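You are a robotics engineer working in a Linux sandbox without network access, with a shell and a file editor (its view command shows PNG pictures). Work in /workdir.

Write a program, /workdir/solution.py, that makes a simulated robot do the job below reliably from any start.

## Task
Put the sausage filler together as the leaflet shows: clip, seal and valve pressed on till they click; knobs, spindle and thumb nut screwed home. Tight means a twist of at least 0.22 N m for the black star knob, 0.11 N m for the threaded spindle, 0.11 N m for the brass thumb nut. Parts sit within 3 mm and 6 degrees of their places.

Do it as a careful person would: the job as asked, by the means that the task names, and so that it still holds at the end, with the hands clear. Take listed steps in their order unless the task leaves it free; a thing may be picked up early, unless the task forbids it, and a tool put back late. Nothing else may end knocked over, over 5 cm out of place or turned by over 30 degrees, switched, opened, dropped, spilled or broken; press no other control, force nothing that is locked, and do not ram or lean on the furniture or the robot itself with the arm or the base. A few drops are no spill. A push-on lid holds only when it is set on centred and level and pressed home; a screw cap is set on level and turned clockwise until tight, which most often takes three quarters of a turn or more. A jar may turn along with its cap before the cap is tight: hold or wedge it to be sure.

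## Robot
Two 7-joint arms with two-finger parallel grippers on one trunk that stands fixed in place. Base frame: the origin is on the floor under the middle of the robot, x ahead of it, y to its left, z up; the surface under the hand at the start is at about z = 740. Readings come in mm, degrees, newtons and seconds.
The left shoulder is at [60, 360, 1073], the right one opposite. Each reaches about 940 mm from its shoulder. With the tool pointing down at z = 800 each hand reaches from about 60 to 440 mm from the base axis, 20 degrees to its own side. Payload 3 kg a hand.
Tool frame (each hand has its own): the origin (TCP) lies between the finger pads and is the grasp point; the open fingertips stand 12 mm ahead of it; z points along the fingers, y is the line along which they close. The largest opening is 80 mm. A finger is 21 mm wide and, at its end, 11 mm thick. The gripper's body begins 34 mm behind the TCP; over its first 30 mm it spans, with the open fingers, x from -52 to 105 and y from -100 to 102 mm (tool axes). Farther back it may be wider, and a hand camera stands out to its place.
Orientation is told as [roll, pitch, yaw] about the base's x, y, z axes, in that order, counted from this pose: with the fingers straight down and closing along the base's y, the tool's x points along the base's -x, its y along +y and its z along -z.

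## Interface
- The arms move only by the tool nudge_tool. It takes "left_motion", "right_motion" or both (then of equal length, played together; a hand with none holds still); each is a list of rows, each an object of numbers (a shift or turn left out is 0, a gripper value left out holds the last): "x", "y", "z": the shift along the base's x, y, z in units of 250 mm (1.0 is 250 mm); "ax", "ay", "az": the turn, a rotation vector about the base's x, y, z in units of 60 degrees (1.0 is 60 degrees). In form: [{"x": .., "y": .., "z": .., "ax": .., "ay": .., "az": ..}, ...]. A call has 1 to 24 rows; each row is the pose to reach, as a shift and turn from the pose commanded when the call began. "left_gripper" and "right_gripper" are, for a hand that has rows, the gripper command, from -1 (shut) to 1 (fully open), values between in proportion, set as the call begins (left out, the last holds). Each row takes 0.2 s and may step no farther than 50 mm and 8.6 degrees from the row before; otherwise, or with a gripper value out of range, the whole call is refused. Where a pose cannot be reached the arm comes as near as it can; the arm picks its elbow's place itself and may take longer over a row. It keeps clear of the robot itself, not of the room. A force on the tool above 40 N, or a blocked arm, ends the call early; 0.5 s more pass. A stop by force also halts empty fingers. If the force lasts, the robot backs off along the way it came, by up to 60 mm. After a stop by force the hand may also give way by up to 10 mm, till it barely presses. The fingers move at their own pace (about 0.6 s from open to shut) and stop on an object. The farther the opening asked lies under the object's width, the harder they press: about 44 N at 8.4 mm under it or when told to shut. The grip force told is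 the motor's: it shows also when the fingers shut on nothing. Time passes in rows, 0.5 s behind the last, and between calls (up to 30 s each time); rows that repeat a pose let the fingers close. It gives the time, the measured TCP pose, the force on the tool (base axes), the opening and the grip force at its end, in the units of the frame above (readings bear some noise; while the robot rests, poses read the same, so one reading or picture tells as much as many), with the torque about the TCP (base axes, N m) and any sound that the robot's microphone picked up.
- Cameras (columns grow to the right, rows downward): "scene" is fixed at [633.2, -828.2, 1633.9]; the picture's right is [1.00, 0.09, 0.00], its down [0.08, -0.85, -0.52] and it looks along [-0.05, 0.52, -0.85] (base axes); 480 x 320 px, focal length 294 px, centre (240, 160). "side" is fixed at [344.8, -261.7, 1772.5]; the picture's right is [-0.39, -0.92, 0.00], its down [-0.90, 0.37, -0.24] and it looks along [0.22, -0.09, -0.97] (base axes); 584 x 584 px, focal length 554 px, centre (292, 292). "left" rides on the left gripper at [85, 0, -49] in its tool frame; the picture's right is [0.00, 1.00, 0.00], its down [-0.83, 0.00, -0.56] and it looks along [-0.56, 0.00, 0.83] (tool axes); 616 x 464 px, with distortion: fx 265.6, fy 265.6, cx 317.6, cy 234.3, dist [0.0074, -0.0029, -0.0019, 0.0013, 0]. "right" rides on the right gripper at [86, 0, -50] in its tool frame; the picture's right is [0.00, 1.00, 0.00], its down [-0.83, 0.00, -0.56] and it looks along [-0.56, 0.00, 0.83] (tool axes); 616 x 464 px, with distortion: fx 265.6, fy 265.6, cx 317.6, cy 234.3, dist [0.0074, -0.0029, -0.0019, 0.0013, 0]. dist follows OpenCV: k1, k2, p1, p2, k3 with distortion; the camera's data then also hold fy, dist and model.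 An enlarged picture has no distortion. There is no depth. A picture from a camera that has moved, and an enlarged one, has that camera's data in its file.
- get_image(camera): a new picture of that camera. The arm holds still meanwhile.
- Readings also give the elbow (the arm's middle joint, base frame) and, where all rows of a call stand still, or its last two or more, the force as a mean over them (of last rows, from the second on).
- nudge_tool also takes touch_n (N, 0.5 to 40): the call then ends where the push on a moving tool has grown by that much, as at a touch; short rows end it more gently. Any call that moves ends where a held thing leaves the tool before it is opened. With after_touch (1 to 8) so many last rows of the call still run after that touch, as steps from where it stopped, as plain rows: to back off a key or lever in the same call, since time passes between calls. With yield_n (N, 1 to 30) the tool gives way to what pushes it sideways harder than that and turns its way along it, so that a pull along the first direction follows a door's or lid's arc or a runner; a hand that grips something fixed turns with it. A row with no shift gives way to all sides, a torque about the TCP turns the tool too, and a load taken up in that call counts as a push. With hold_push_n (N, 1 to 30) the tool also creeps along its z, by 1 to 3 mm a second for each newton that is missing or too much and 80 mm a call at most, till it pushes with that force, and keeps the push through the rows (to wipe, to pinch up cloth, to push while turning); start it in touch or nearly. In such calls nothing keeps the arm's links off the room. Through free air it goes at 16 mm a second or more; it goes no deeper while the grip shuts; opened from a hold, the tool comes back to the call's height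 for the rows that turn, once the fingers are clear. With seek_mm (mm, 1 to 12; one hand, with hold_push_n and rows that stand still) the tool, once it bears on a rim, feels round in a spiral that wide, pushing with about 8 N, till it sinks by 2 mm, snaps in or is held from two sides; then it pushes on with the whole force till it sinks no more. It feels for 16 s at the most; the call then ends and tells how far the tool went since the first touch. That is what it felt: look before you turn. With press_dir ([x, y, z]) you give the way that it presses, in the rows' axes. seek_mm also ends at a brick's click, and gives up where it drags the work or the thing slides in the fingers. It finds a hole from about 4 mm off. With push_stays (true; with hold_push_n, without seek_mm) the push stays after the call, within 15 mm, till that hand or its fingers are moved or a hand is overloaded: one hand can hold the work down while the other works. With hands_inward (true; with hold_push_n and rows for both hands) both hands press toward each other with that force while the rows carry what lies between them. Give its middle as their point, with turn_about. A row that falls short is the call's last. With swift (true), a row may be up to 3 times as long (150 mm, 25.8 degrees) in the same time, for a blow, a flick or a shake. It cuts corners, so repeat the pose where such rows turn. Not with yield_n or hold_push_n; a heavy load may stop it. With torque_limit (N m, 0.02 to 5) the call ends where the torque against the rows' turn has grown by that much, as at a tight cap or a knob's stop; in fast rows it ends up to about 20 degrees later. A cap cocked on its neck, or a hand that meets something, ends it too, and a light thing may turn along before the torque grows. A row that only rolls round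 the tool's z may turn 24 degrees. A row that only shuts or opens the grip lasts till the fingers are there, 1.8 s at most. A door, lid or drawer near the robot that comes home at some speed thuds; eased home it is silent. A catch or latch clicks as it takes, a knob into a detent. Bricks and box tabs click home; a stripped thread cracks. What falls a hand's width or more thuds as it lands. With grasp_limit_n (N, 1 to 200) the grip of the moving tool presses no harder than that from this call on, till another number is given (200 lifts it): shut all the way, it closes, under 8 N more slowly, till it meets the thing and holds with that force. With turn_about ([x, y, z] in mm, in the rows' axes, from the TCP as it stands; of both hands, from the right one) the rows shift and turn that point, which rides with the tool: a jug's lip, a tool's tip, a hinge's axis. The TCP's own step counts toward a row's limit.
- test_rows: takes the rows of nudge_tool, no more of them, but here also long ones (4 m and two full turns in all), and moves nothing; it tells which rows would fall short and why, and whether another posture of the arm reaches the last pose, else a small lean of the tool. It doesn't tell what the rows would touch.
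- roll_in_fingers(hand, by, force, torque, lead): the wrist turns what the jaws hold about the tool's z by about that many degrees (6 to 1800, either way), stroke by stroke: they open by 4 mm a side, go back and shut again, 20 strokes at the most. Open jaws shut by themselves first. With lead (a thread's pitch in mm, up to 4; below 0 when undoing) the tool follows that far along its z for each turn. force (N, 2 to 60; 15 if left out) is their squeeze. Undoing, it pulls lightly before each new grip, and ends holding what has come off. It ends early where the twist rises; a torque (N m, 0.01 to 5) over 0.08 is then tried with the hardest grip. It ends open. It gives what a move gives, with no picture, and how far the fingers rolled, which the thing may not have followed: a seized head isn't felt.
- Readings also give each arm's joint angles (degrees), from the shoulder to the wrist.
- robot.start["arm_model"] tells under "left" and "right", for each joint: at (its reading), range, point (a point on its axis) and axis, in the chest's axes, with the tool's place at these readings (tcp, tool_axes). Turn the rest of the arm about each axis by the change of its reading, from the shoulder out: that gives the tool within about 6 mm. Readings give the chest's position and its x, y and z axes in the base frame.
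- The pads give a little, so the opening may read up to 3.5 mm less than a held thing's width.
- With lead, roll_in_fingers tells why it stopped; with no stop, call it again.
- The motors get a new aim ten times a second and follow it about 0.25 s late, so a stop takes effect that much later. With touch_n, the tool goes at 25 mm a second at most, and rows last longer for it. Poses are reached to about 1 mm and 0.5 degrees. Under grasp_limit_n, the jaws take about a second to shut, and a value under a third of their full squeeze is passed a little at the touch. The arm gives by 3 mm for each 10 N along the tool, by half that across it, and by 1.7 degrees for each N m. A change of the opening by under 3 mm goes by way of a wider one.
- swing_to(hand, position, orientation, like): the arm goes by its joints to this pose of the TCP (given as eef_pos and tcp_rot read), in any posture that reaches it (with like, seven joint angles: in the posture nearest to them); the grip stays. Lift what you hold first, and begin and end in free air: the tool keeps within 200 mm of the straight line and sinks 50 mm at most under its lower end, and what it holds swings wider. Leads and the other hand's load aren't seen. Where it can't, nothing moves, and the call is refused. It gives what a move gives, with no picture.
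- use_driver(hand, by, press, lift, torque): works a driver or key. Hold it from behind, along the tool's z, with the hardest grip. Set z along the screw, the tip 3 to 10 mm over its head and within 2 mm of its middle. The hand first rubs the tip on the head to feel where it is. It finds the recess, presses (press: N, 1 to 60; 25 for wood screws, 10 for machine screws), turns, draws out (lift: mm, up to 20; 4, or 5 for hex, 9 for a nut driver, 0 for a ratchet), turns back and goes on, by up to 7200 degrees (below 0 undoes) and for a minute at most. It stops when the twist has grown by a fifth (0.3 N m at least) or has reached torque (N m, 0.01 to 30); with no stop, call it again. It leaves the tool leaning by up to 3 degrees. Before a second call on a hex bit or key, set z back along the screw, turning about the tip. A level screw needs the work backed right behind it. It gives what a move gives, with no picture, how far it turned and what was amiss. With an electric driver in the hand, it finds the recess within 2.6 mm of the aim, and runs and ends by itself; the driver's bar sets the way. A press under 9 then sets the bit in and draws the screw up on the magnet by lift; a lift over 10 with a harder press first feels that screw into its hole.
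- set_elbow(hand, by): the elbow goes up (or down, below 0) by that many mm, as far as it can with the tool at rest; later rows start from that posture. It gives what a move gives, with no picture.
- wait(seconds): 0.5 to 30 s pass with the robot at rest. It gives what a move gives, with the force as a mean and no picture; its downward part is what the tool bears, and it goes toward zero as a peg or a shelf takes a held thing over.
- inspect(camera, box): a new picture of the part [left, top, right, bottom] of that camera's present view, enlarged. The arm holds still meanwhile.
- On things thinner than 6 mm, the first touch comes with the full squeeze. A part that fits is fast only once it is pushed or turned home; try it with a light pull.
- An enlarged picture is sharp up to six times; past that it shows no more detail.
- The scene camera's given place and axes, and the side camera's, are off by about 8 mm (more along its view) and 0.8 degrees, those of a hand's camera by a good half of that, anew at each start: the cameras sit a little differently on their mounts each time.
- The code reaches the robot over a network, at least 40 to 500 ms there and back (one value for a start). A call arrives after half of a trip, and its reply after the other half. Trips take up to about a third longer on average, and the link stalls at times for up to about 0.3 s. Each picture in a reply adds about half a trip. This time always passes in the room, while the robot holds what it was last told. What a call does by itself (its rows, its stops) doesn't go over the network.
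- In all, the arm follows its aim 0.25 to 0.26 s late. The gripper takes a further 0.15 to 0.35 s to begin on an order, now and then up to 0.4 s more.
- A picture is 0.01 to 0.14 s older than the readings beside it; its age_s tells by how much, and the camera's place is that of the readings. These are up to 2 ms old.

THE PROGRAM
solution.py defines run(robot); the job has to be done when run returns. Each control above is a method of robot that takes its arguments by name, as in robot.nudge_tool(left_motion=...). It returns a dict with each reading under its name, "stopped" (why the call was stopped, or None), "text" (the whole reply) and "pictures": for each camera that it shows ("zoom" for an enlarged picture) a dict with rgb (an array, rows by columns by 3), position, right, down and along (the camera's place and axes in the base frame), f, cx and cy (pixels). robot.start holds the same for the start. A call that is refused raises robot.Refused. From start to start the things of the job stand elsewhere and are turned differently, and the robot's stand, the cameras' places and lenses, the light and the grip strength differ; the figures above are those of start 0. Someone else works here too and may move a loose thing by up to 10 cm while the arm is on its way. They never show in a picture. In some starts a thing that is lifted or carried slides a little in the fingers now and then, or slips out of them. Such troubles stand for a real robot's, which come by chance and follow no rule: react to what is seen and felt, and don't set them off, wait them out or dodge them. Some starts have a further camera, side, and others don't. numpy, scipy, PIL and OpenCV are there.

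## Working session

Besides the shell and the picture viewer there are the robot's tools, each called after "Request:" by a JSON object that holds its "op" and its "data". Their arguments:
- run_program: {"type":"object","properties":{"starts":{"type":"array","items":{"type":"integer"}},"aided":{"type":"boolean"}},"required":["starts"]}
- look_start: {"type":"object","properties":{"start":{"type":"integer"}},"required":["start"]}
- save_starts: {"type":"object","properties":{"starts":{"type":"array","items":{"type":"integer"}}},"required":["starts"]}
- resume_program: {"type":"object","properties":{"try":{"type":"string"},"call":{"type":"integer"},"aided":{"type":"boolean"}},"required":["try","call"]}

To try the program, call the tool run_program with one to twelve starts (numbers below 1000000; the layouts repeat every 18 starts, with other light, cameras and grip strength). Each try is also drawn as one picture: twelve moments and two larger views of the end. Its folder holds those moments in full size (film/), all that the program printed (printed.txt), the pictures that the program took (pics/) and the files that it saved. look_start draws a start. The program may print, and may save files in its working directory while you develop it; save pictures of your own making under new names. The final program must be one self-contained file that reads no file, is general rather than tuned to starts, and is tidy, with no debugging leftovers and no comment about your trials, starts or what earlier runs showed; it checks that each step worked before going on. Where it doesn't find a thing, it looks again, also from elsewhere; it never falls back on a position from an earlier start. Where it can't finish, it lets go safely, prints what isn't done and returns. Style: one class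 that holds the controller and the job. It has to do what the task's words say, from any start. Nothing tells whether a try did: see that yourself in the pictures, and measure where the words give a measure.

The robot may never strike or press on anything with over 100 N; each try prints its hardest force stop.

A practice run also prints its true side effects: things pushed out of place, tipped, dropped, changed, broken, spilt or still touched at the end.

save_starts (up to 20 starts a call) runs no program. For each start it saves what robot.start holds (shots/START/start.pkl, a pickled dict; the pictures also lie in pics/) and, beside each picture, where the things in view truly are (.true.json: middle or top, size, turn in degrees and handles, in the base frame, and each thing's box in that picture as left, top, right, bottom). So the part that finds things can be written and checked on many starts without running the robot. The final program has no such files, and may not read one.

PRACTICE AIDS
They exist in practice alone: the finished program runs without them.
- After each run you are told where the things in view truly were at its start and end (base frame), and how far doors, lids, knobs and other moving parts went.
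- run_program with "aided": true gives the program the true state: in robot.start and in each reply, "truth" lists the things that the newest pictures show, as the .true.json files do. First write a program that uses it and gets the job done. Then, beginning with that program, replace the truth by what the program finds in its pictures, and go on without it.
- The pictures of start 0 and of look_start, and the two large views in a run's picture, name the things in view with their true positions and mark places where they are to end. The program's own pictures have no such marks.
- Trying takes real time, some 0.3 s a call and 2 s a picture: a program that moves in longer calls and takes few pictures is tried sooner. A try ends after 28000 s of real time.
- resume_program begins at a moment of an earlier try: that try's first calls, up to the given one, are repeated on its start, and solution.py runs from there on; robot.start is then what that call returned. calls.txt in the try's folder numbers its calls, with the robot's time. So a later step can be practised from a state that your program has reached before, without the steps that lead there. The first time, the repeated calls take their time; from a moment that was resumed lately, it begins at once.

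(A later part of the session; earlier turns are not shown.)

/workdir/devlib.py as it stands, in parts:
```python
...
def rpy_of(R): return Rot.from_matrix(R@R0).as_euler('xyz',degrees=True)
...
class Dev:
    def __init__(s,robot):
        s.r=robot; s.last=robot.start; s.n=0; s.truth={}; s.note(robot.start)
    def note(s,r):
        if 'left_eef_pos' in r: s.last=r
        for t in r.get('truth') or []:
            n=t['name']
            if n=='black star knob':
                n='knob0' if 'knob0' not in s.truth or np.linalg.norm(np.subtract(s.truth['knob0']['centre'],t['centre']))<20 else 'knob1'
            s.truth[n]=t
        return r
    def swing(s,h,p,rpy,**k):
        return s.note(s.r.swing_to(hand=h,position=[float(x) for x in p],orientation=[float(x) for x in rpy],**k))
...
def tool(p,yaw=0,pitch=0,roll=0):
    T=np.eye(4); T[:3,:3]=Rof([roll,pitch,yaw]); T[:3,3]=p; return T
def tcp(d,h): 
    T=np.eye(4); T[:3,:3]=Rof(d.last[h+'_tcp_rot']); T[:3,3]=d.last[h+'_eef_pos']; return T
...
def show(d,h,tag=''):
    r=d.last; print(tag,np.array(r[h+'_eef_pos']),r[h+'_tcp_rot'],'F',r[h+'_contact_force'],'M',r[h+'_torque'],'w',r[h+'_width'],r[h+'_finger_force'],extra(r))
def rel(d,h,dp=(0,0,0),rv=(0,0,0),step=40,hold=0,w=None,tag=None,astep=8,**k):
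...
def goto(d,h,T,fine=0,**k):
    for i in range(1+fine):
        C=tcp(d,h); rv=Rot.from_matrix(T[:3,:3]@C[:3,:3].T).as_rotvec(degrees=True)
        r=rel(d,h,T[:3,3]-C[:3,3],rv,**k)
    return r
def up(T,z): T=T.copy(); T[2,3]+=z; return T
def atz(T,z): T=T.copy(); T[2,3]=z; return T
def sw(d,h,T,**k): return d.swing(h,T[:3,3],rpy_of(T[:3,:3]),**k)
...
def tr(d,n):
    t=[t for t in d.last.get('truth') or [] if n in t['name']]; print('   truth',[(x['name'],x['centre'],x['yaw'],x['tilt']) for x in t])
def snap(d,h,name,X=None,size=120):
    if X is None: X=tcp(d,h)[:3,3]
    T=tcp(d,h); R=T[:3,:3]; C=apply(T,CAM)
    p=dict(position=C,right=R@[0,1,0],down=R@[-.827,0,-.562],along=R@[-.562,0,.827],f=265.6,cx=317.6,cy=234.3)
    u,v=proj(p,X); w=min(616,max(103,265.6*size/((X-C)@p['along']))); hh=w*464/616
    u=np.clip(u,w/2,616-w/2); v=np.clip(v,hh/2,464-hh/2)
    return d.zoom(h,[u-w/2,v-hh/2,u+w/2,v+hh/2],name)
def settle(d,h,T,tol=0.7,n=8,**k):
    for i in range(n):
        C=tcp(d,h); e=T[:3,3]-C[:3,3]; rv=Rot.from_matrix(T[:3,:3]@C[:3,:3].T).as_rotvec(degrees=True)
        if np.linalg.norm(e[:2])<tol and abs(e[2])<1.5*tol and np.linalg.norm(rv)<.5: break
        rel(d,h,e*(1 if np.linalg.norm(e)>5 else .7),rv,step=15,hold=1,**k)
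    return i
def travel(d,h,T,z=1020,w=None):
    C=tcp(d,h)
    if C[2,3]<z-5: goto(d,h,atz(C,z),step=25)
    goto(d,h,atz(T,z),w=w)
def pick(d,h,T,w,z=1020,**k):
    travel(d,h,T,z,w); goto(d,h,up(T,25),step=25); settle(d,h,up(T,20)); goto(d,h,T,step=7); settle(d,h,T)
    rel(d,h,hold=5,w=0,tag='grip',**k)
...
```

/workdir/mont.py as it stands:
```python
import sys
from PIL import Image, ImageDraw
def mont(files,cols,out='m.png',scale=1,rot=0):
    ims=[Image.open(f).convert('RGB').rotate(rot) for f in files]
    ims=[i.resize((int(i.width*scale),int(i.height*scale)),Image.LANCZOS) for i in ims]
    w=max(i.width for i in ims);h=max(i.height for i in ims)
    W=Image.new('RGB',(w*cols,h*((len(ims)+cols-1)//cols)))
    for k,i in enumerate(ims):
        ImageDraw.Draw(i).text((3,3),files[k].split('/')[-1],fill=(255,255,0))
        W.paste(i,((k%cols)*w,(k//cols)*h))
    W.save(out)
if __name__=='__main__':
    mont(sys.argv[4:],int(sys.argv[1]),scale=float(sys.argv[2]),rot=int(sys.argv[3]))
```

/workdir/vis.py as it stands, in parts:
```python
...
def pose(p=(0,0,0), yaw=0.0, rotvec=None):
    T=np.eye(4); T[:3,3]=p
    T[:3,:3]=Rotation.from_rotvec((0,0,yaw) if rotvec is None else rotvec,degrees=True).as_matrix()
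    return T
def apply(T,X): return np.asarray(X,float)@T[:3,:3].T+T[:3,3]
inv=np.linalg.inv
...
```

```bash
cd /workdir; R=$(ls -d runs/* | tail -1); head -c 1500 $R/printed.txt; python3 mont.py 3 0.8 180 $R/{c,e,f}.png
```

```text
grip [651.9 -60.4 872.6] [-0.1, -0.2, 88.0] F [0.1, 0.3, 0.0] M [-0.04, 0.08, 0.05] w 13.4 31.0 
lift [651.4 -61.3 875.9] [0.0, -0.1, 88.0] F [-0.3, -2.7, -16.7] M [-0.01, -0.17, 0.0] w 13.4 31.2 
   truth [('green filler base', [655.0, -136.0, 820.0], -92.0, 1)]
pivot [596.4 -66.5 881.9] [-0.2, -0.2, 107.8] F [0.2, 3.7, -12.9] M [0.06, -0.01, -0.05] w 13.3 30.8 
   truth [('green filler base', [624.0, -136.0, 821.0], -73.0, 1)]
pivot [547.8 -94.6 881. ] [0.0, 0.0, 127.5] F [-1.2, 2.3, -11.7] M [0.04, 0.02, -0.01] w 13.3 31.2 
   truth [('green filler base', [597.0, -151.0, 819.0], -53.0, 0)]
pivot [652.2 -57.8 886.5] [-0.1, 0.3, 87.8] F [-3.0, 4.2, -2.7] M [0.1, 0.14, 0.02] w 7.3 31.0 
   truth [('green filler base', [655.0, -126.0, 819.0], -92.0, 0)]
pull [653.1 -39.7 885.1] [0.0, 0.6, 87.5] F [-2.0, -13.5, -1.2] M [-0.06, 0.14, 0.05] w 7.3 31.1 
   truth [('green filler base', [644.0, -111.0, 819.0], -102.0, 0)]
push [652.9 -51.9 890. ] [-0.4, -0.2, 88.1] F [5.7, 16.2, -0.5] M [0.06, 0.07, 0.02] w 7.3 31.0 
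   truth [('green filler base', [643.0, -115.0, 821.0], -103.0, 1)]
down [654.2 -61.3 877.6] [0.0, 0.2, 87.8] F [0.1, 0.1, -1.3] M [0.02, 0.02, -0.02] w 0.0 24.5 stopped in row 4 (right hand): the held thing left the tool; the commanded pose is now the measured one
   truth [('green filler base', [643.0, -114.0, 819.0], -103.0, 0)]
 [643.4  37.8 863.3] [-0.4, 0.2, 19.3] F [-0.8, 0.6, 2.7] M [-0.08, -0.01, -0.05] w 23.9 0.0 stops so far: 1, the hardest at 40 N | stopped 
```

View /workdir/m.png

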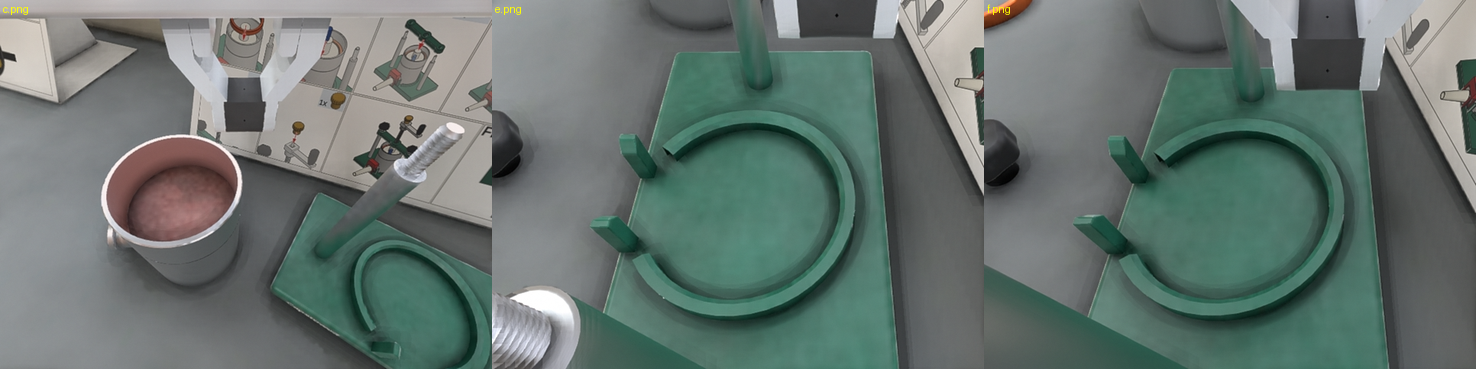

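```bash
cd /workdir; python3 - <<'E'
s=open('devlib.py').read()
s=s.replace("        rel(d,h,e*(1 if np.linalg.norm(e)>5 else .7),rv,step=15,hold=1,**k)\n","        if rel(d,h,e*(1 if np.linalg.norm(e)>5 else .7),rv,step=15,hold=1,**k)['stopped']: raise SystemExit\n")
open('devlib.py','w').write(s)
E
cat > exp.py <<'E'
from devlib import *
h='right'
B=pose((655,-135,740),-92)@pose((0,-5.5,0))
def release(d,w,lift=40):
    rel(d,h,hold=3,w=w); rel(d,h,(0,0,lift),step=10)
def barrel(d):
    A=pose((626,86,740),-161)@pose((0,12.3,0)); G=tool((0,-39.5,92),180)
    pick(d,h,A@G,24)
    rel(d,h,(0,0,30),step=8,hold=3,tag='lifted'); snap(d,h,'b1',size=200); tr(d,'barrel')
    travel(d,h,B@G); snap(d,h,'b2',size=200); tr(d,'barrel')
    T=up(B@G,18); goto(d,h,up(T,25),step=15); settle(d,h,up(T,22)); snap(d,h,'b3',apply(B,(0,0,30)),size=200); tr(d,'barrel')
    rel(d,h,(0,0,-28),step=2,touch_n=8,tag='touch'); print(T[:3,3])
    release(d,24,80)
    snap(d,h,'b4',apply(B,(0,0,60)),size=200); tr(d,'barrel')
def nozzle(d):
    N=pose((480,-177,754),98)@pose(rotvec=(0,-96.8,0))@pose((0,0,-28.5))   # origin flange face, z to tip
    G=np.eye(4); G[:3,:3]=np.c_[[0,0,1],[0,1,0],[-1,0,0]]; G[:3,3]=(0,0,35)
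    T=N@G; print(rpy_of(T[:3,:3]),T[:3,3])
    pick(d,h,T,44)
    rel(d,h,(0,0,30),step=8,hold=3,tag='lifted'); snap(d,h,'n1',size=140); tr(d,'nozzle')
    T=B@tool((0,-65.5-35,39),90); out=-B[:3,1]
    P=T.copy(); P[:3,3]+=out*28
    travel(d,h,P); goto(d,h,up(P,20),step=20); settle(d,h,P); snap(d,h,'n2',apply(B,(0,-75,39)),size=90); tr(d,'nozzle')
    for i in range(3): rel(d,h,-out*12,step=2,touch_n=8,tag='push'); print(apply(inv(T),tcp(d,h)[:3,3]))
    snap(d,h,'n3',apply(B,(0,-75,39)),size=90); tr(d,'nozzle')
    release(d,40,60)
    snap(d,h,'n4',apply(B,(0,-75,39)),size=160); tr(d,'nozzle')
E
cat > solution.py <<'E'
import sys; sys.path.insert(0,'/workdir')
from exp import *
def run(robot):
    d=Dev(robot)
    d.swing('left',[300,500,1100],[0,0,0])
    barrel(d); nozzle(d)
E
```

```text
(no output)
```

Request:
{"op": "run_program", "data": {"starts": [4], "aided": true}}

```text
start 4: the program ran to its end; ended at 75 s after 50 calls; force stops 0; side effects: none; picture: runs/013_start4/film.png
truly, at the start (base frame, mm): green filler base middle [655.0, -135.0, 819.0], turned -92.0 degrees; filled steel barrel middle [626.0, 86.0, 790.0], turned -161.0 degrees; white nozzle middle [480.0, -177.0, 754.0], turned 98.0 degrees; white piston middle [357.0, 84.0, 760.0], turned -1.0 degrees; green bridge bar middle [378.0, -417.0, 747.0], turned -114.0 degrees; crank middle [598.0, -562.0, 762.0], turned -27.0 degrees; red nozzle clip middle [719.0, -333.0, 764.0], turned 108.0 degrees; orange seal ring middle [460.0, 133.0, 744.0], turned 25.0 degrees; blue air valve middle [522.0, -314.0, 781.0], turned -108.0 degrees; black star knob middle [426.0, -73.0, 753.0], turned -1.0 degrees; black star knob middle [518.0, -53.0, 753.0], turned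 -99.0 degrees; threaded spindle middle [572.0, -330.0, 803.0], turned -108.0 degrees; brass thumb nut middle [405.0, -256.0, 751.0], turned -111.0 degrees; spindle block middle [551.0, -324.0, 757.0], turned -108.0 degrees; black crown knob middle [498.0, 315.0, 753.0], turned -90.0 degrees; three-armed crown middle [403.0, 285.0, 749.0], turned -90.0 degrees
truly, at the end (base frame, mm): green filler base middle [655.0, -135.0, 819.0], turned -92.0 degrees; filled steel barrel middle [638.0, -134.0, 810.0], turned -92.0 degrees; white nozzle middle [508.0, -130.0, 754.0], turned 9.0 degrees; white piston middle [357.0, 84.0, 760.0], turned -1.0 degrees; green bridge bar middle [378.0, -417.0, 747.0], turned -114.0 degrees; crank middle [598.0, -562.0, 762.0], turned -27.0 degrees; red nozzle clip middle [719.0, -333.0, 764.0], turned 108.0 degrees; orange seal ring middle [460.0, 133.0, 744.0], turned 25.0 degrees; blue air valve middle [522.0, -314.0, 781.0], turned -108.0 degrees; black star knob middle [426.0, -73.0, 753.0], turned -1.0 degrees; black star knob middle [518.0, -53.0, 753.0], turned -99.0 degrees; threaded spindle middle [572.0, -330.0, 803.0], turned -108.0 degrees; brass thumb nut middle [405.0, -256.0, 751.0], turned -111.0 degrees; spindle block middle [551.0, -324.0, 757.0], turned -108.0 degrees; steel skewer middle [378.0, 495.0, 823.0], turned -90.0 degrees; steel skewer middle [378.0, 450.0, 823.0], turned -90.0 degrees
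grip [616.8 111.4 833. ] [0.0, 0.0, 19.1] F [0.6, -0.9, 0.3] M [-0.05, -0.04, 0.06] w 3.6 31.0 
lifted [616.2 112.3 861.4] [0.1, 0.2, 19.0] F [-0.3, 1.1, -5.5] M [0.18, 0.07, 0.0] w 3.6 30.2 
   truth [('filled steel barrel', [625.0, 87.0, 820.0], -160.0, 0)]
   truth [('filled steel barrel', [636.0, -136.0, 979.0], -91.0, 0)]
   truth [('filled steel barrel', [636.0, -135.0, 830.0], -91.0, 0)]
touch [ 610.3 -133.9  851.9] [0.1, -0.1, 87.9] F [0.0, -1.3, -4.1] M [-0.02, 0.16, -0.01] w 3.6 31.1 stopped in row 14 (right hand): the force on the tool changed by as much as was asked; the commanded pose now lies on the row's line, as far along as the tool got
[ 610.03 -133.43  850.  ]
   truth [('filled steel barrel', [636.0, -134.0, 810.0], -92.0, 0)]
[ 0.  -6.8 98. ] [ 480.9  -183.39  753.23]
grip [ 480.5 -183.1  752.4] [0.0, -6.9, 97.9] F [0.2, -0.6, -0.4] M [-0.02, 0.0, -0.01] w 19.3 31.3 
lifted [ 481.  -182.8  783.5] [0.0, -6.9, 97.9] F [-0.3, 0.1, -0.7] M [-0.02, 0.0, 0.01] w 19.3 31.6 
   truth [('white nozzle', [480.0, -177.0, 784.0], 99.0, 97), ('red nozzle clip', [719.0, -333.0, 764.0], 108.0, 0)]
   truth [('white nozzle', [527.0, -131.0, 779.0], 158.0, 90), ('red nozzle clip', [719.0, -333.0, 764.0], 108.0, 0)]
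push [ 527.1 -130.3  779.6] [-0.1, 0.0, -2.1] F [-0.5, -0.5, 0.2] M [0.05, 0.0, 0.05] w 19.3 30.7 stopped in row 6 (right hand): the force on the tool changed by as much as was asked; the commanded pose now lies on the row's line, as far along as the tool got
[21.99  0.23 -0.6 ]
push [ 527.1 -130.3  779.6] [-0.1, 0.0, -2.1] F [-0.6, -0.7, -0.1] M [0.03, 0.02, -0.01] w 19.3 30.8 stopped in row 3 (right hand): the force on the tool changed by as much as was asked; the commanded pose now lies on the row's line, as far along as the tool got
[21.99  0.23 -0.6 ]
push [ 527.2 -130.   779.5] [-0.1, 0.0, -2.1] F [-0.5, -0.9, -0.6] M [0.03, 0.01, 0.04] w 19.3 31.2 stopped in row 3 (right hand): the force on the tool changed by as much as was asked; the commanded pose now lies on the row's line, as far along as the tool got
[21.9   0.54 -0.5 ]
   truth [('white nozzle', [534.0, -131.0, 779.0], 158.0, 90), ('red nozzle clip', [719.0, -333.0, 764.0], 108.0, 0)]
   truth [('white nozzle', [508.0, -130.0, 754.0], 9.0, 97), ('red nozzle clip', [719.0, -333.0, 764.0], 108.0, 0)]
```

```bash
cd /workdir; R=$(ls -d runs/* | tail -1); head -c 900 $R/printed.txt; python3 mont.py 4 0.75 180 $R/{b1,b2,b3,b4,n1,n2,n3,n4}.png
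```

```text
grip [616.8 111.4 833. ] [0.0, 0.0, 19.1] F [0.6, -0.9, 0.3] M [-0.05, -0.04, 0.06] w 3.6 31.0 
lifted [616.2 112.3 861.4] [0.1, 0.2, 19.0] F [-0.3, 1.1, -5.5] M [0.18, 0.07, 0.0] w 3.6 30.2 
   truth [('filled steel barrel', [625.0, 87.0, 820.0], -160.0, 0)]
   truth [('filled steel barrel', [636.0, -136.0, 979.0], -91.0, 0)]
   truth [('filled steel barrel', [636.0, -135.0, 830.0], -91.0, 0)]
touch [ 610.3 -133.9  851.9] [0.1, -0.1, 87.9] F [0.0, -1.3, -4.1] M [-0.02, 0.16, -0.01] w 3.6 31.1 stopped in row 14 (right hand): the force on the tool changed by as much as was asked; the commanded pose now lies on the row's line, as far along as the tool got
[ 610.03 -133.43  850.  ]
   truth [('filled steel barrel', [636.0, -134.0, 810.0], -92.0, 0)]
[ 0.  -6.8 98. ] [ 480.9  -183.39  753.23]
grip [ 480.5 -183.1  752.4] [0.0, -6.9, 97.9] F [0.2, -0.6, -0.4] M [-0.02, 0.0, -0.01] w 19.3 31.3 
```

View /workdir/m.png

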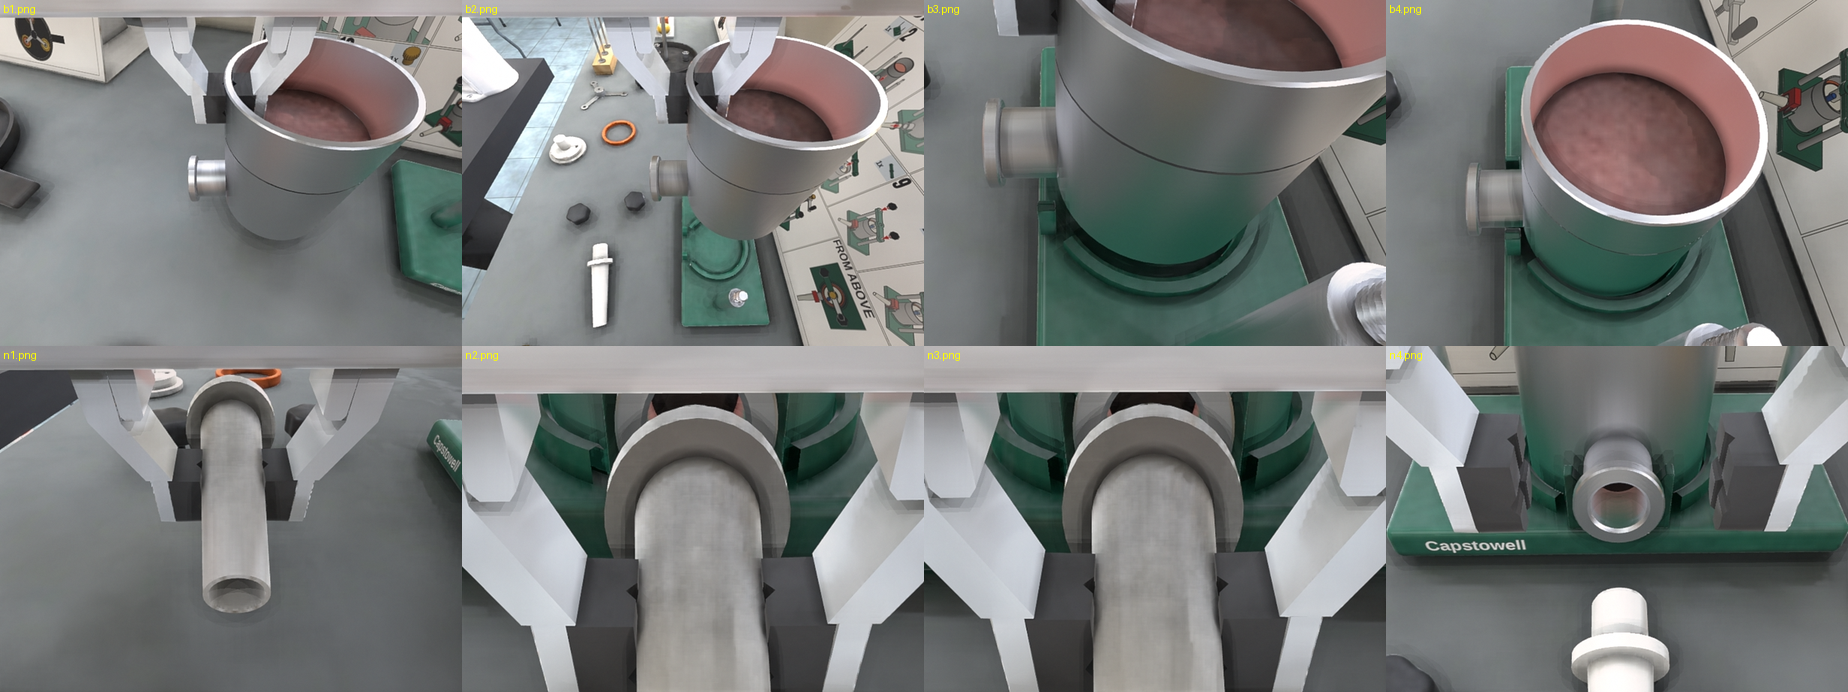

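```bash
cd /workdir; tr '\n' ';' < runs/013_start4/calls.txt | cut -c560-; cat >> exp.py <<'E'
def seek(d,push,mm=4,tag='seek',n=4,**k):
    d.note(d.r.nudge_tool(right_motion=[{}]*n,hold_push_n=push,seek_mm=mm,**k)); show(d,h,tag)
def nozzle2(d):
    T=B@tool((0,-65.5-35,41.8),90); out=-B[:3,1]
    P=T.copy(); P[:3,3]+=out*28
    travel(d,h,P); goto(d,h,up(P,20),step=20); settle(d,h,P)
    rel(d,h,-out*34,step=2,touch_n=8,tag='push'); print(apply(inv(T),tcp(d,h)[:3,3]))
    if apply(inv(T),tcp(d,h)[:3,3])[0]>3:
        seek(d,12,press_dir=[float(x) for x in -out]); print(apply(inv(T),tcp(d,h)[:3,3]))
    snap(d,h,'n3',apply(B,(0,-75,39)),size=90); tr(d,'nozzle')
    release(d,40,60)
    snap(d,h,'n4',apply(B,(0,-75,39)),size=160); tr(d,'nozzle')
def clip(d):
    C=pose((719,-333,740),108); G=tool((0,0,43),90,0)@pose(rotvec=(0,0,0))
    G=pose((0,0,42))@pose(rotvec=(25,0,0))@tool((0,0,0),90)
    T=C@pose(yaw=180)@G; print(rpy_of(T[:3,:3]))
    pick(d,h,T,56)
    rel(d,h,(0,0,30),step=8,hold=3,tag='lifted'); snap(d,h,'c1',size=100); tr(d,'clip')
    T=B@pose((0,-65.5,41.8+17-32))@G
    travel(d,h,T); goto(d,h,up(T,50),step=20); settle(d,h,up(T,34)); snap(d,h,'c2',apply(B,(0,-66,55)),size=100); tr(d,'clip')
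    rel(d,h,(0,0,-42),step=2,touch_n=6,tag='touch'); print(tcp(d,h)[:3,3]-T[:3,3])
    snap(d,h,'c3',apply(B,(0,-66,55)),size=100); tr(d,'clip')
    rel(d,h,(0,0,-20),step=1,touch_n=25,tag='press'); print(tcp(d,h)[:3,3]-T[:3,3])
    release(d,56,40);snap(d,h,'c4',apply(B,(0,-66,55)),size=100); tr(d,'clip')
def piston(d):
    C=pose((357,84,740),-1); G=tool((0,0,34),60)
    pick(d,h,C@G,40)
    rel(d,h,(0,0,30),step=8,hold=3,tag='lifted'); snap(d,h,'p1',size=130); tr(d,'piston')
    T=B@pose((0,0,90),-60+180)@G
    T=B@pose((0,0,90),-60)@G; T=T@pose(yaw=0)
    travel(d,h,T); goto(d,h,up(T,50),step=20); settle(d,h,up(T,36)); snap(d,h,'p2',apply(B,(0,0,120)),size=130); tr(d,'piston')
    rel(d,h,(0,0,-44),step=2,touch_n=6,tag='touch'); print(tcp(d,h)[:3,3]-T[:3,3])
    if tcp(d,h)[2,3]-T[2,3]>6: seek(d,10); print(tcp(d,h)[:3,3]-T[:3,3])
    snap(d,h,'p3',apply(B,(0,0,110)),size=130); tr(d,'piston')
    release(d,30,60);snap(d,h,'p4',apply(B,(0,0,110)),size=130); tr(d,'piston')
E
cat > solution.py <<'E'
import sys; sys.path.insert(0,'/workdir')
from exp import *
def run(robot):
    d=Dev(robot)
    nozzle2(d); clip(d); piston(d)
E
```

```text
;29 45.1 s nudge_tool;30 46.2 s nudge_tool;31 47.2 s nudge_tool;32 48.4 s nudge_tool;33 49.5 s nudge_tool;34 50.5 s nudge_tool;35 51.5 s nudge_tool;36 53.7 s nudge_tool;37 55.8 s nudge_tool;38 55.9 s inspect;39 58.7 s nudge_tool;40 62.0 s nudge_tool;41 65.0 s nudge_tool;42 66.2 s nudge_tool;43 66.4 s inspect;44 68.4 s nudge_tool;45 69.6 s nudge_tool;46 70.8 s nudge_tool;47 71.0 s inspect;48 73.0 s nudge_tool;49 74.8 s nudge_tool;50 75.0 s inspect;
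```

Request:
{"op": "resume_program", "data": {"try": "013_start4", "call": 38, "aided": true}}

```text
start 4: the program crashed; ended at 56 s after 0 calls; force stops 0; side effects: fl nozzle is still touched; picture: runs/014_start4/film.png
truly, at the start (base frame, mm): green filler base middle [655.0, -135.0, 819.0], turned -92.0 degrees; filled steel barrel middle [626.0, 86.0, 790.0], turned -161.0 degrees; white nozzle middle [480.0, -177.0, 754.0], turned 98.0 degrees; white piston middle [357.0, 84.0, 760.0], turned -1.0 degrees; green bridge bar middle [378.0, -417.0, 747.0], turned -114.0 degrees; crank middle [598.0, -562.0, 762.0], turned -27.0 degrees; red nozzle clip middle [719.0, -333.0, 764.0], turned 108.0 degrees; orange seal ring middle [460.0, 133.0, 744.0], turned 25.0 degrees; blue air valve middle [522.0, -314.0, 781.0], turned -108.0 degrees; black star knob middle [426.0, -73.0, 753.0], turned -1.0 degrees; black star knob middle [518.0, -53.0, 753.0], turned -99.0 degrees; threaded spindle middle [572.0, -330.0, 803.0], turned -108.0 degrees; brass thumb nut middle [405.0, -256.0, 751.0], turned -111.0 degrees; spindle block middle [551.0, -324.0, 757.0], turned -108.0 degrees; black crown knob middle [498.0, 315.0, 753.0], turned -90.0 degrees; three-armed crown middle [403.0, 285.0, 749.0], turned -90.0 degrees
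truly, at the end (base frame, mm): green filler base middle [655.0, -135.0, 819.0], turned -92.0 degrees; filled steel barrel middle [636.0, -134.0, 810.0], turned -92.0 degrees; white nozzle middle [480.0, -177.0, 785.0], turned 99.0 degrees; white piston middle [357.0, 84.0, 760.0], turned -1.0 degrees; green bridge bar middle [378.0, -417.0, 747.0], turned -114.0 degrees; crank middle [598.0, -562.0, 762.0], turned -27.0 degrees; red nozzle clip middle [719.0, -333.0, 764.0], turned 108.0 degrees; orange seal ring middle [460.0, 133.0, 744.0], turned 25.0 degrees; blue air valve middle [522.0, -314.0, 781.0], turned -108.0 degrees; black star knob middle [426.0, -73.0, 753.0], turned -1.0 degrees; black star knob middle [518.0, -53.0, 753.0], turned -99.0 degrees; threaded spindle middle [572.0, -330.0, 803.0], turned -108.0 degrees; brass thumb nut middle [405.0, -256.0, 751.0], turned -111.0 degrees; spindle block middle [551.0, -324.0, 757.0], turned -108.0 degrees; steel skewer middle [378.0, 495.0, 823.0], turned -90.0 degrees; steel skewer middle [378.0, 450.0, 823.0], turned -90.0 degrees
Traceback (most recent call last):
  File "solution.py", line 5, in run
    nozzle2(d); clip(d); piston(d)
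    ~~~~~~~^^^
  File "/workdir/exp.py", line 33, in nozzle2
    travel(d,h,P); goto(d,h,up(P,20),step=20); settle(d,h,P)
    ~~~~~~^^^^^^^
  File "/workdir/devlib.py", line 95, in travel
    C=tcp(d,h)
  File "/workdir/devlib.py", line 53, in tcp
    T=np.eye(4); T[:3,:3]=Rof(d.last[h+'_tcp_rot']); T[:3,3]=d.last[h+'_eef_pos']; return T
                              ~~~~~~^^^^^^^^^^^^^^
KeyError: 'right_tcp_rot'
```

```bash
cd /workdir; R=$(ls -d runs/* | tail -1); head -c 2200 $R/printed.txt; python3 mont.py 5 0.6 180 $R/{n3,n4,c1,c2,c3,c4,p1,p2,p3,p4}.png
```

```text
Traceback (most recent call last):
  File "solution.py", line 5, in run
    nozzle2(d); clip(d); piston(d)
    ~~~~~~~^^^
  File "/workdir/exp.py", line 33, in nozzle2
    travel(d,h,P); goto(d,h,up(P,20),step=20); settle(d,h,P)
    ~~~~~~^^^^^^^
  File "/workdir/devlib.py", line 95, in travel
    C=tcp(d,h)
  File "/workdir/devlib.py", line 53, in tcp
    T=np.eye(4); T[:3,:3]=Rof(d.last[h+'_tcp_rot']); T[:3,3]=d.last[h+'_eef_pos']; return T
                              ~~~~~~^^^^^^^^^^^^^^
KeyError: 'right_tcp_rot'Traceback (most recent call last):
  File "/workdir/mont.py", line 13, in <module>
    mont(sys.argv[4:],int(sys.argv[1]),scale=float(sys.argv[2]),rot=int(sys.argv[3]))
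    ~~~~^^^^^^^^^^^^^^^^^^^^^^^^^^^^^^^^^^^^^^^^^^^^^^^^^^^^^^^^^^^^^^^^^^^^^^^^^^^^^
  File "/workdir/mont.py", line 4, in mont
    ims=[Image.open(f).convert('RGB').rotate(rot) for f in files]
         ~~~~~~~~~~^^^
    fp = builtins.open(filename, "rb")
FileNotFoundError: [Errno 2] No such file or directory: 'runs/014_start4/n3.png'
```

View /workdir/m.png

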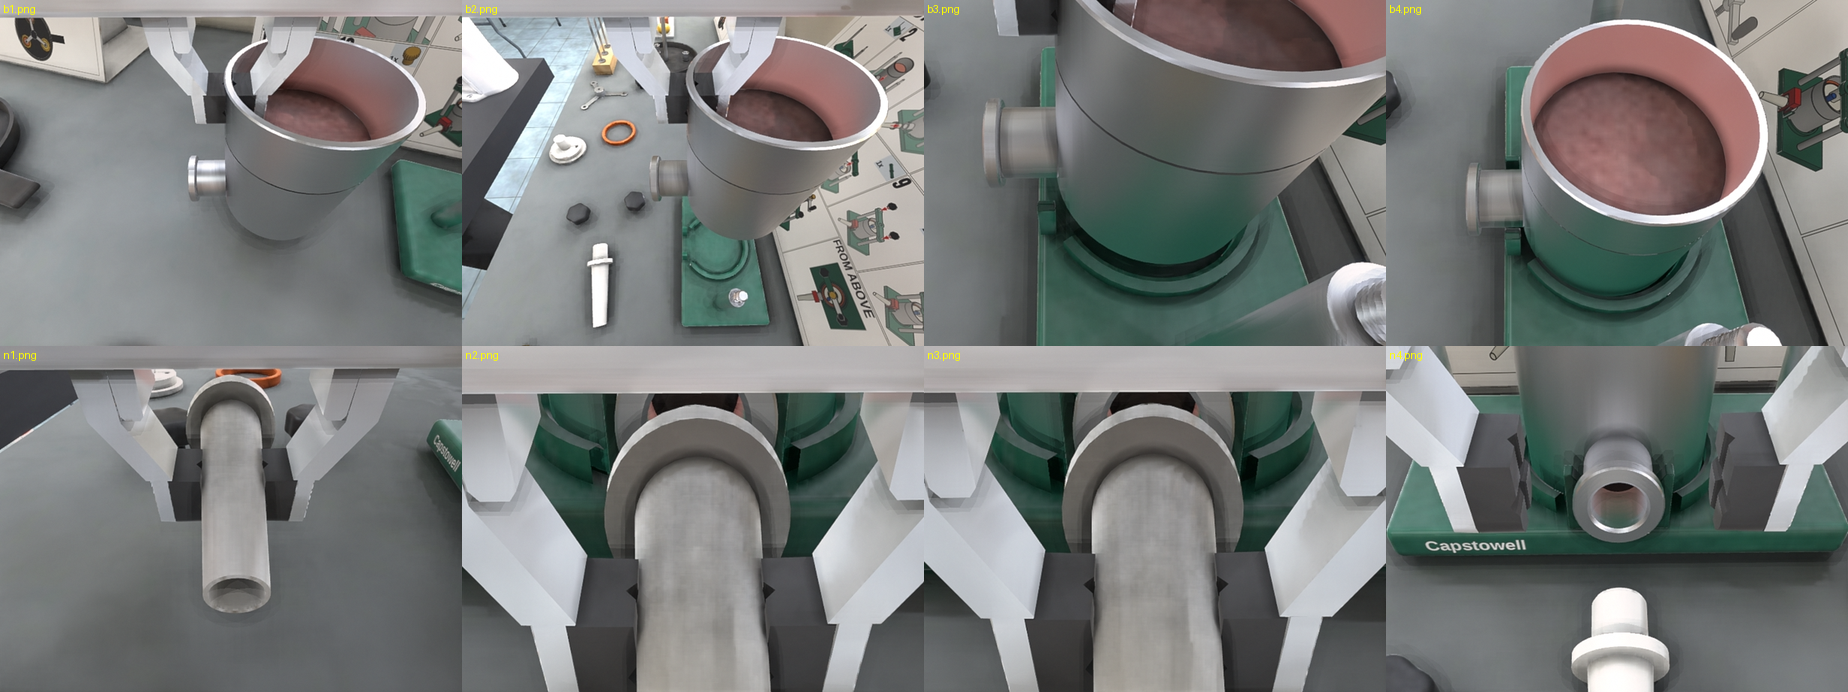

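```bash
cd /workdir; sed -i 's/G=tool((0,0,34),60)/G=tool((0,0,34),240)/' exp.py; python3 - <<'E'
s=open('devlib.py').read()
s=s.replace("    goto(d,h,atz(T,z),w=w)\n","    sw(d,h,atz(T,z))\n    if w: rel(d,h,hold=2,w=w)\n")
s=s.replace("s.note(robot.start)\n","s.note(robot.start)\n        if 'right_tcp_rot' not in robot.start: s.note(robot.wait(seconds=.5))\n")
open('devlib.py','w').write(s)
E
```

```text
(no output)
```

Request:
{"op": "resume_program", "data": {"try": "013_start4", "call": 38, "aided": true}}

```text
start 4: the program ran to its end; ended at 176 s after 73 calls; force stops 0; side effects: none; picture: runs/015_start4/film.png
truly, at the start (base frame, mm): green filler base middle [655.0, -135.0, 819.0], turned -92.0 degrees; filled steel barrel middle [626.0, 86.0, 790.0], turned -161.0 degrees; white nozzle middle [480.0, -177.0, 754.0], turned 98.0 degrees; white piston middle [357.0, 84.0, 760.0], turned -1.0 degrees; green bridge bar middle [378.0, -417.0, 747.0], turned -114.0 degrees; crank middle [598.0, -562.0, 762.0], turned -27.0 degrees; red nozzle clip middle [719.0, -333.0, 764.0], turned 108.0 degrees; orange seal ring middle [460.0, 133.0, 744.0], turned 25.0 degrees; blue air valve middle [522.0, -314.0, 781.0], turned -108.0 degrees; black star knob middle [426.0, -73.0, 753.0], turned -1.0 degrees; black star knob middle [518.0, -53.0, 753.0], turned -99.0 degrees; threaded spindle middle [572.0, -330.0, 803.0], turned -108.0 degrees; brass thumb nut middle [405.0, -256.0, 751.0], turned -111.0 degrees; spindle block middle [551.0, -324.0, 757.0], turned -108.0 degrees; black crown knob middle [498.0, 315.0, 753.0], turned -90.0 degrees; three-armed crown middle [403.0, 285.0, 749.0], turned -90.0 degrees
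truly, at the end (base frame, mm): green filler base middle [655.0, -135.0, 819.0], turned -92.0 degrees; filled steel barrel middle [637.0, -134.0, 810.0], turned -92.0 degrees; white nozzle middle [555.0, -131.0, 781.0], turned 45.0 degrees; white piston middle [650.0, -135.0, 850.0], turned -152.0 degrees; green bridge bar middle [378.0, -417.0, 747.0], turned -114.0 degrees; crank middle [598.0, -562.0, 762.0], turned -27.0 degrees; red nozzle clip middle [584.0, -132.0, 792.0], turned 88.0 degrees; orange seal ring middle [460.0, 133.0, 744.0], turned 25.0 degrees; blue air valve middle [522.0, -314.0, 781.0], turned -108.0 degrees; black star knob middle [426.0, -73.0, 753.0], turned -1.0 degrees; black star knob middle [518.0, -53.0, 753.0], turned -99.0 degrees; threaded spindle middle [572.0, -330.0, 803.0], turned -108.0 degrees; brass thumb nut middle [405.0, -256.0, 751.0], turned -111.0 degrees; sausage filler leaflet middle [846.0, -69.0, 873.0], turned -90.0 degrees; spindle block middle [551.0, -324.0, 757.0], turned -108.0 degrees; steel skewer middle [378.0, 495.0, 823.0], turned -90.0 degrees
push [ 549.9 -131.3  782.9] [0.3, -0.3, -2.2] F [-0.3, -0.5, -0.7] M [0.0, 0.0, 0.0] w 19.3 30.5 stopped in row 17 (right hand): the force on the tool changed by as much as was asked; the commanded pose now lies on the row's line, as far along as the tool got
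[-0.83  0.03 -1.1 ]
   truth [('white nozzle', [556.0, -131.0, 782.0], 60.0, 90), ('red nozzle clip', [719.0, -333.0, 764.0], 108.0, 0)]
   truth [('white nozzle', [556.0, -131.0, 781.0], 30.0, 91), ('red nozzle clip', [719.0, -333.0, 764.0], 108.0, 0)]
[  0. -25.  18.]
grip [ 719.  -333.4  782.4] [0.3, -25.1, 17.8] F [-0.6, -1.0, -0.6] M [-0.02, 0.02, -0.03] w 37.5 30.4 
lifted [ 719.3 -333.3  812. ] [0.3, -25.1, 17.8] F [0.5, 0.1, 0.0] M [0.0, 0.0, 0.01] w 37.5 31.6 
   truth [('red nozzle clip', [719.0, -333.0, 795.0], 108.0, 0)]
   truth [('red nozzle clip', [585.0, -133.0, 825.0], 88.0, 1)]
touch [ 584.5 -133.4  809.9] [0.3, -25.0, -2.1] F [-0.2, -0.5, -0.2] M [0.1, -0.03, 0.05] w 37.3 30.4 heard: snap | stopped in row 19 (right hand): the force on the tool changed by as much as was asked; the commanded pose now lies on the row's line, as far along as the tool got
[ 0.46 -0.88  1.1 ]
   truth [('red nozzle clip', [584.0, -133.0, 792.0], 88.0, 0)]
press [ 583.6 -133.6  810.5] [0.2, -24.9, -2.1] F [-2.7, -0.3, 4.4] M [0.19, 0.09, 0.04] w 37.3 31.1 stopped in row 13 (right hand): the force on the tool changed by as much as was asked; the commanded pose now lies on the row's line, as far along as the tool got
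[-0.44 -1.08  1.7 ]
   truth [('red nozzle clip', [584.0, -132.0, 792.0], 88.0, 0)]
grip [356.8  84.2 774.3] [0.0, 0.2, -121.1] F [0.5, 0.6, 0.1] M [-0.01, 0.02, 0.02] w 20.6 30.8 
lifted [358.4  84.4 804.2] [0.0, 0.2, -121.0] F [-0.6, 0.0, -1.2] M [-0.01, -0.03, -0.01] w 20.6 30.9 
   truth [('white piston', [358.0, 84.0, 790.0], -1.0, 0)]
   truth [('white piston', [650.0, -135.0, 885.0], -152.0, 0)]
touch [ 650.7 -134.9  864.2] [-0.2, 0.0, 87.7] F [0.0, -0.5, 0.0] M [0.0, 0.0, 0.05] w 20.6 31.1 stopped in row 21 (right hand): the force on the tool changed by as much as was asked; the commanded pose now lies on the row's line, as far along as the tool got
[ 1.2  -0.09  0.2 ]
   truth [('white piston', [650.0, -135.0, 850.0], -152.0, 0)]
   truth [('white piston', [650.0, -135.0, 850.0], -152.0, 0)]
```

```bash
cd /workdir; R=$(ls -d runs/* | tail -1); head -c 1200 $R/printed.txt; python3 mont.py 5 0.6 180 $R/{n3,n4,c1,c2,c3,c4,p1,p2,p3,p4}.png
```

```text
push [ 549.9 -131.3  782.9] [0.3, -0.3, -2.2] F [-0.3, -0.5, -0.7] M [0.0, 0.0, 0.0] w 19.3 30.5 stopped in row 17 (right hand): the force on the tool changed by as much as was asked; the commanded pose now lies on the row's line, as far along as the tool got
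[-0.83  0.03 -1.1 ]
   truth [('white nozzle', [556.0, -131.0, 782.0], 60.0, 90), ('red nozzle clip', [719.0, -333.0, 764.0], 108.0, 0)]
   truth [('white nozzle', [556.0, -131.0, 781.0], 30.0, 91), ('red nozzle clip', [719.0, -333.0, 764.0], 108.0, 0)]
[  0. -25.  18.]
grip [ 719.  -333.4  782.4] [0.3, -25.1, 17.8] F [-0.6, -1.0, -0.6] M [-0.02, 0.02, -0.03] w 37.5 30.4 
lifted [ 719.3 -333.3  812. ] [0.3, -25.1, 17.8] F [0.5, 0.1, 0.0] M [0.0, 0.0, 0.01] w 37.5 31.6 
   truth [('red nozzle clip', [719.0, -333.0, 795.0], 108.0, 0)]
   truth [('red nozzle clip', [585.0, -133.0, 825.0], 88.0, 1)]
touch [ 584.5 -133.4  809.9] [0.3, -25.0, -2.1] F [-0.2, -0.5, -0.2] M [0.1, -0.03, 0.05] w 37.3 30.4 heard: snap | stopped in row 19 (right hand): the force on the tool changed by as much as was asked; the commanded pose now lies on the row's line, as far along as the tool got
[ 0.46 -0.88  1.1 ]
   truth [('red nozzle clip', [584.0, 
```

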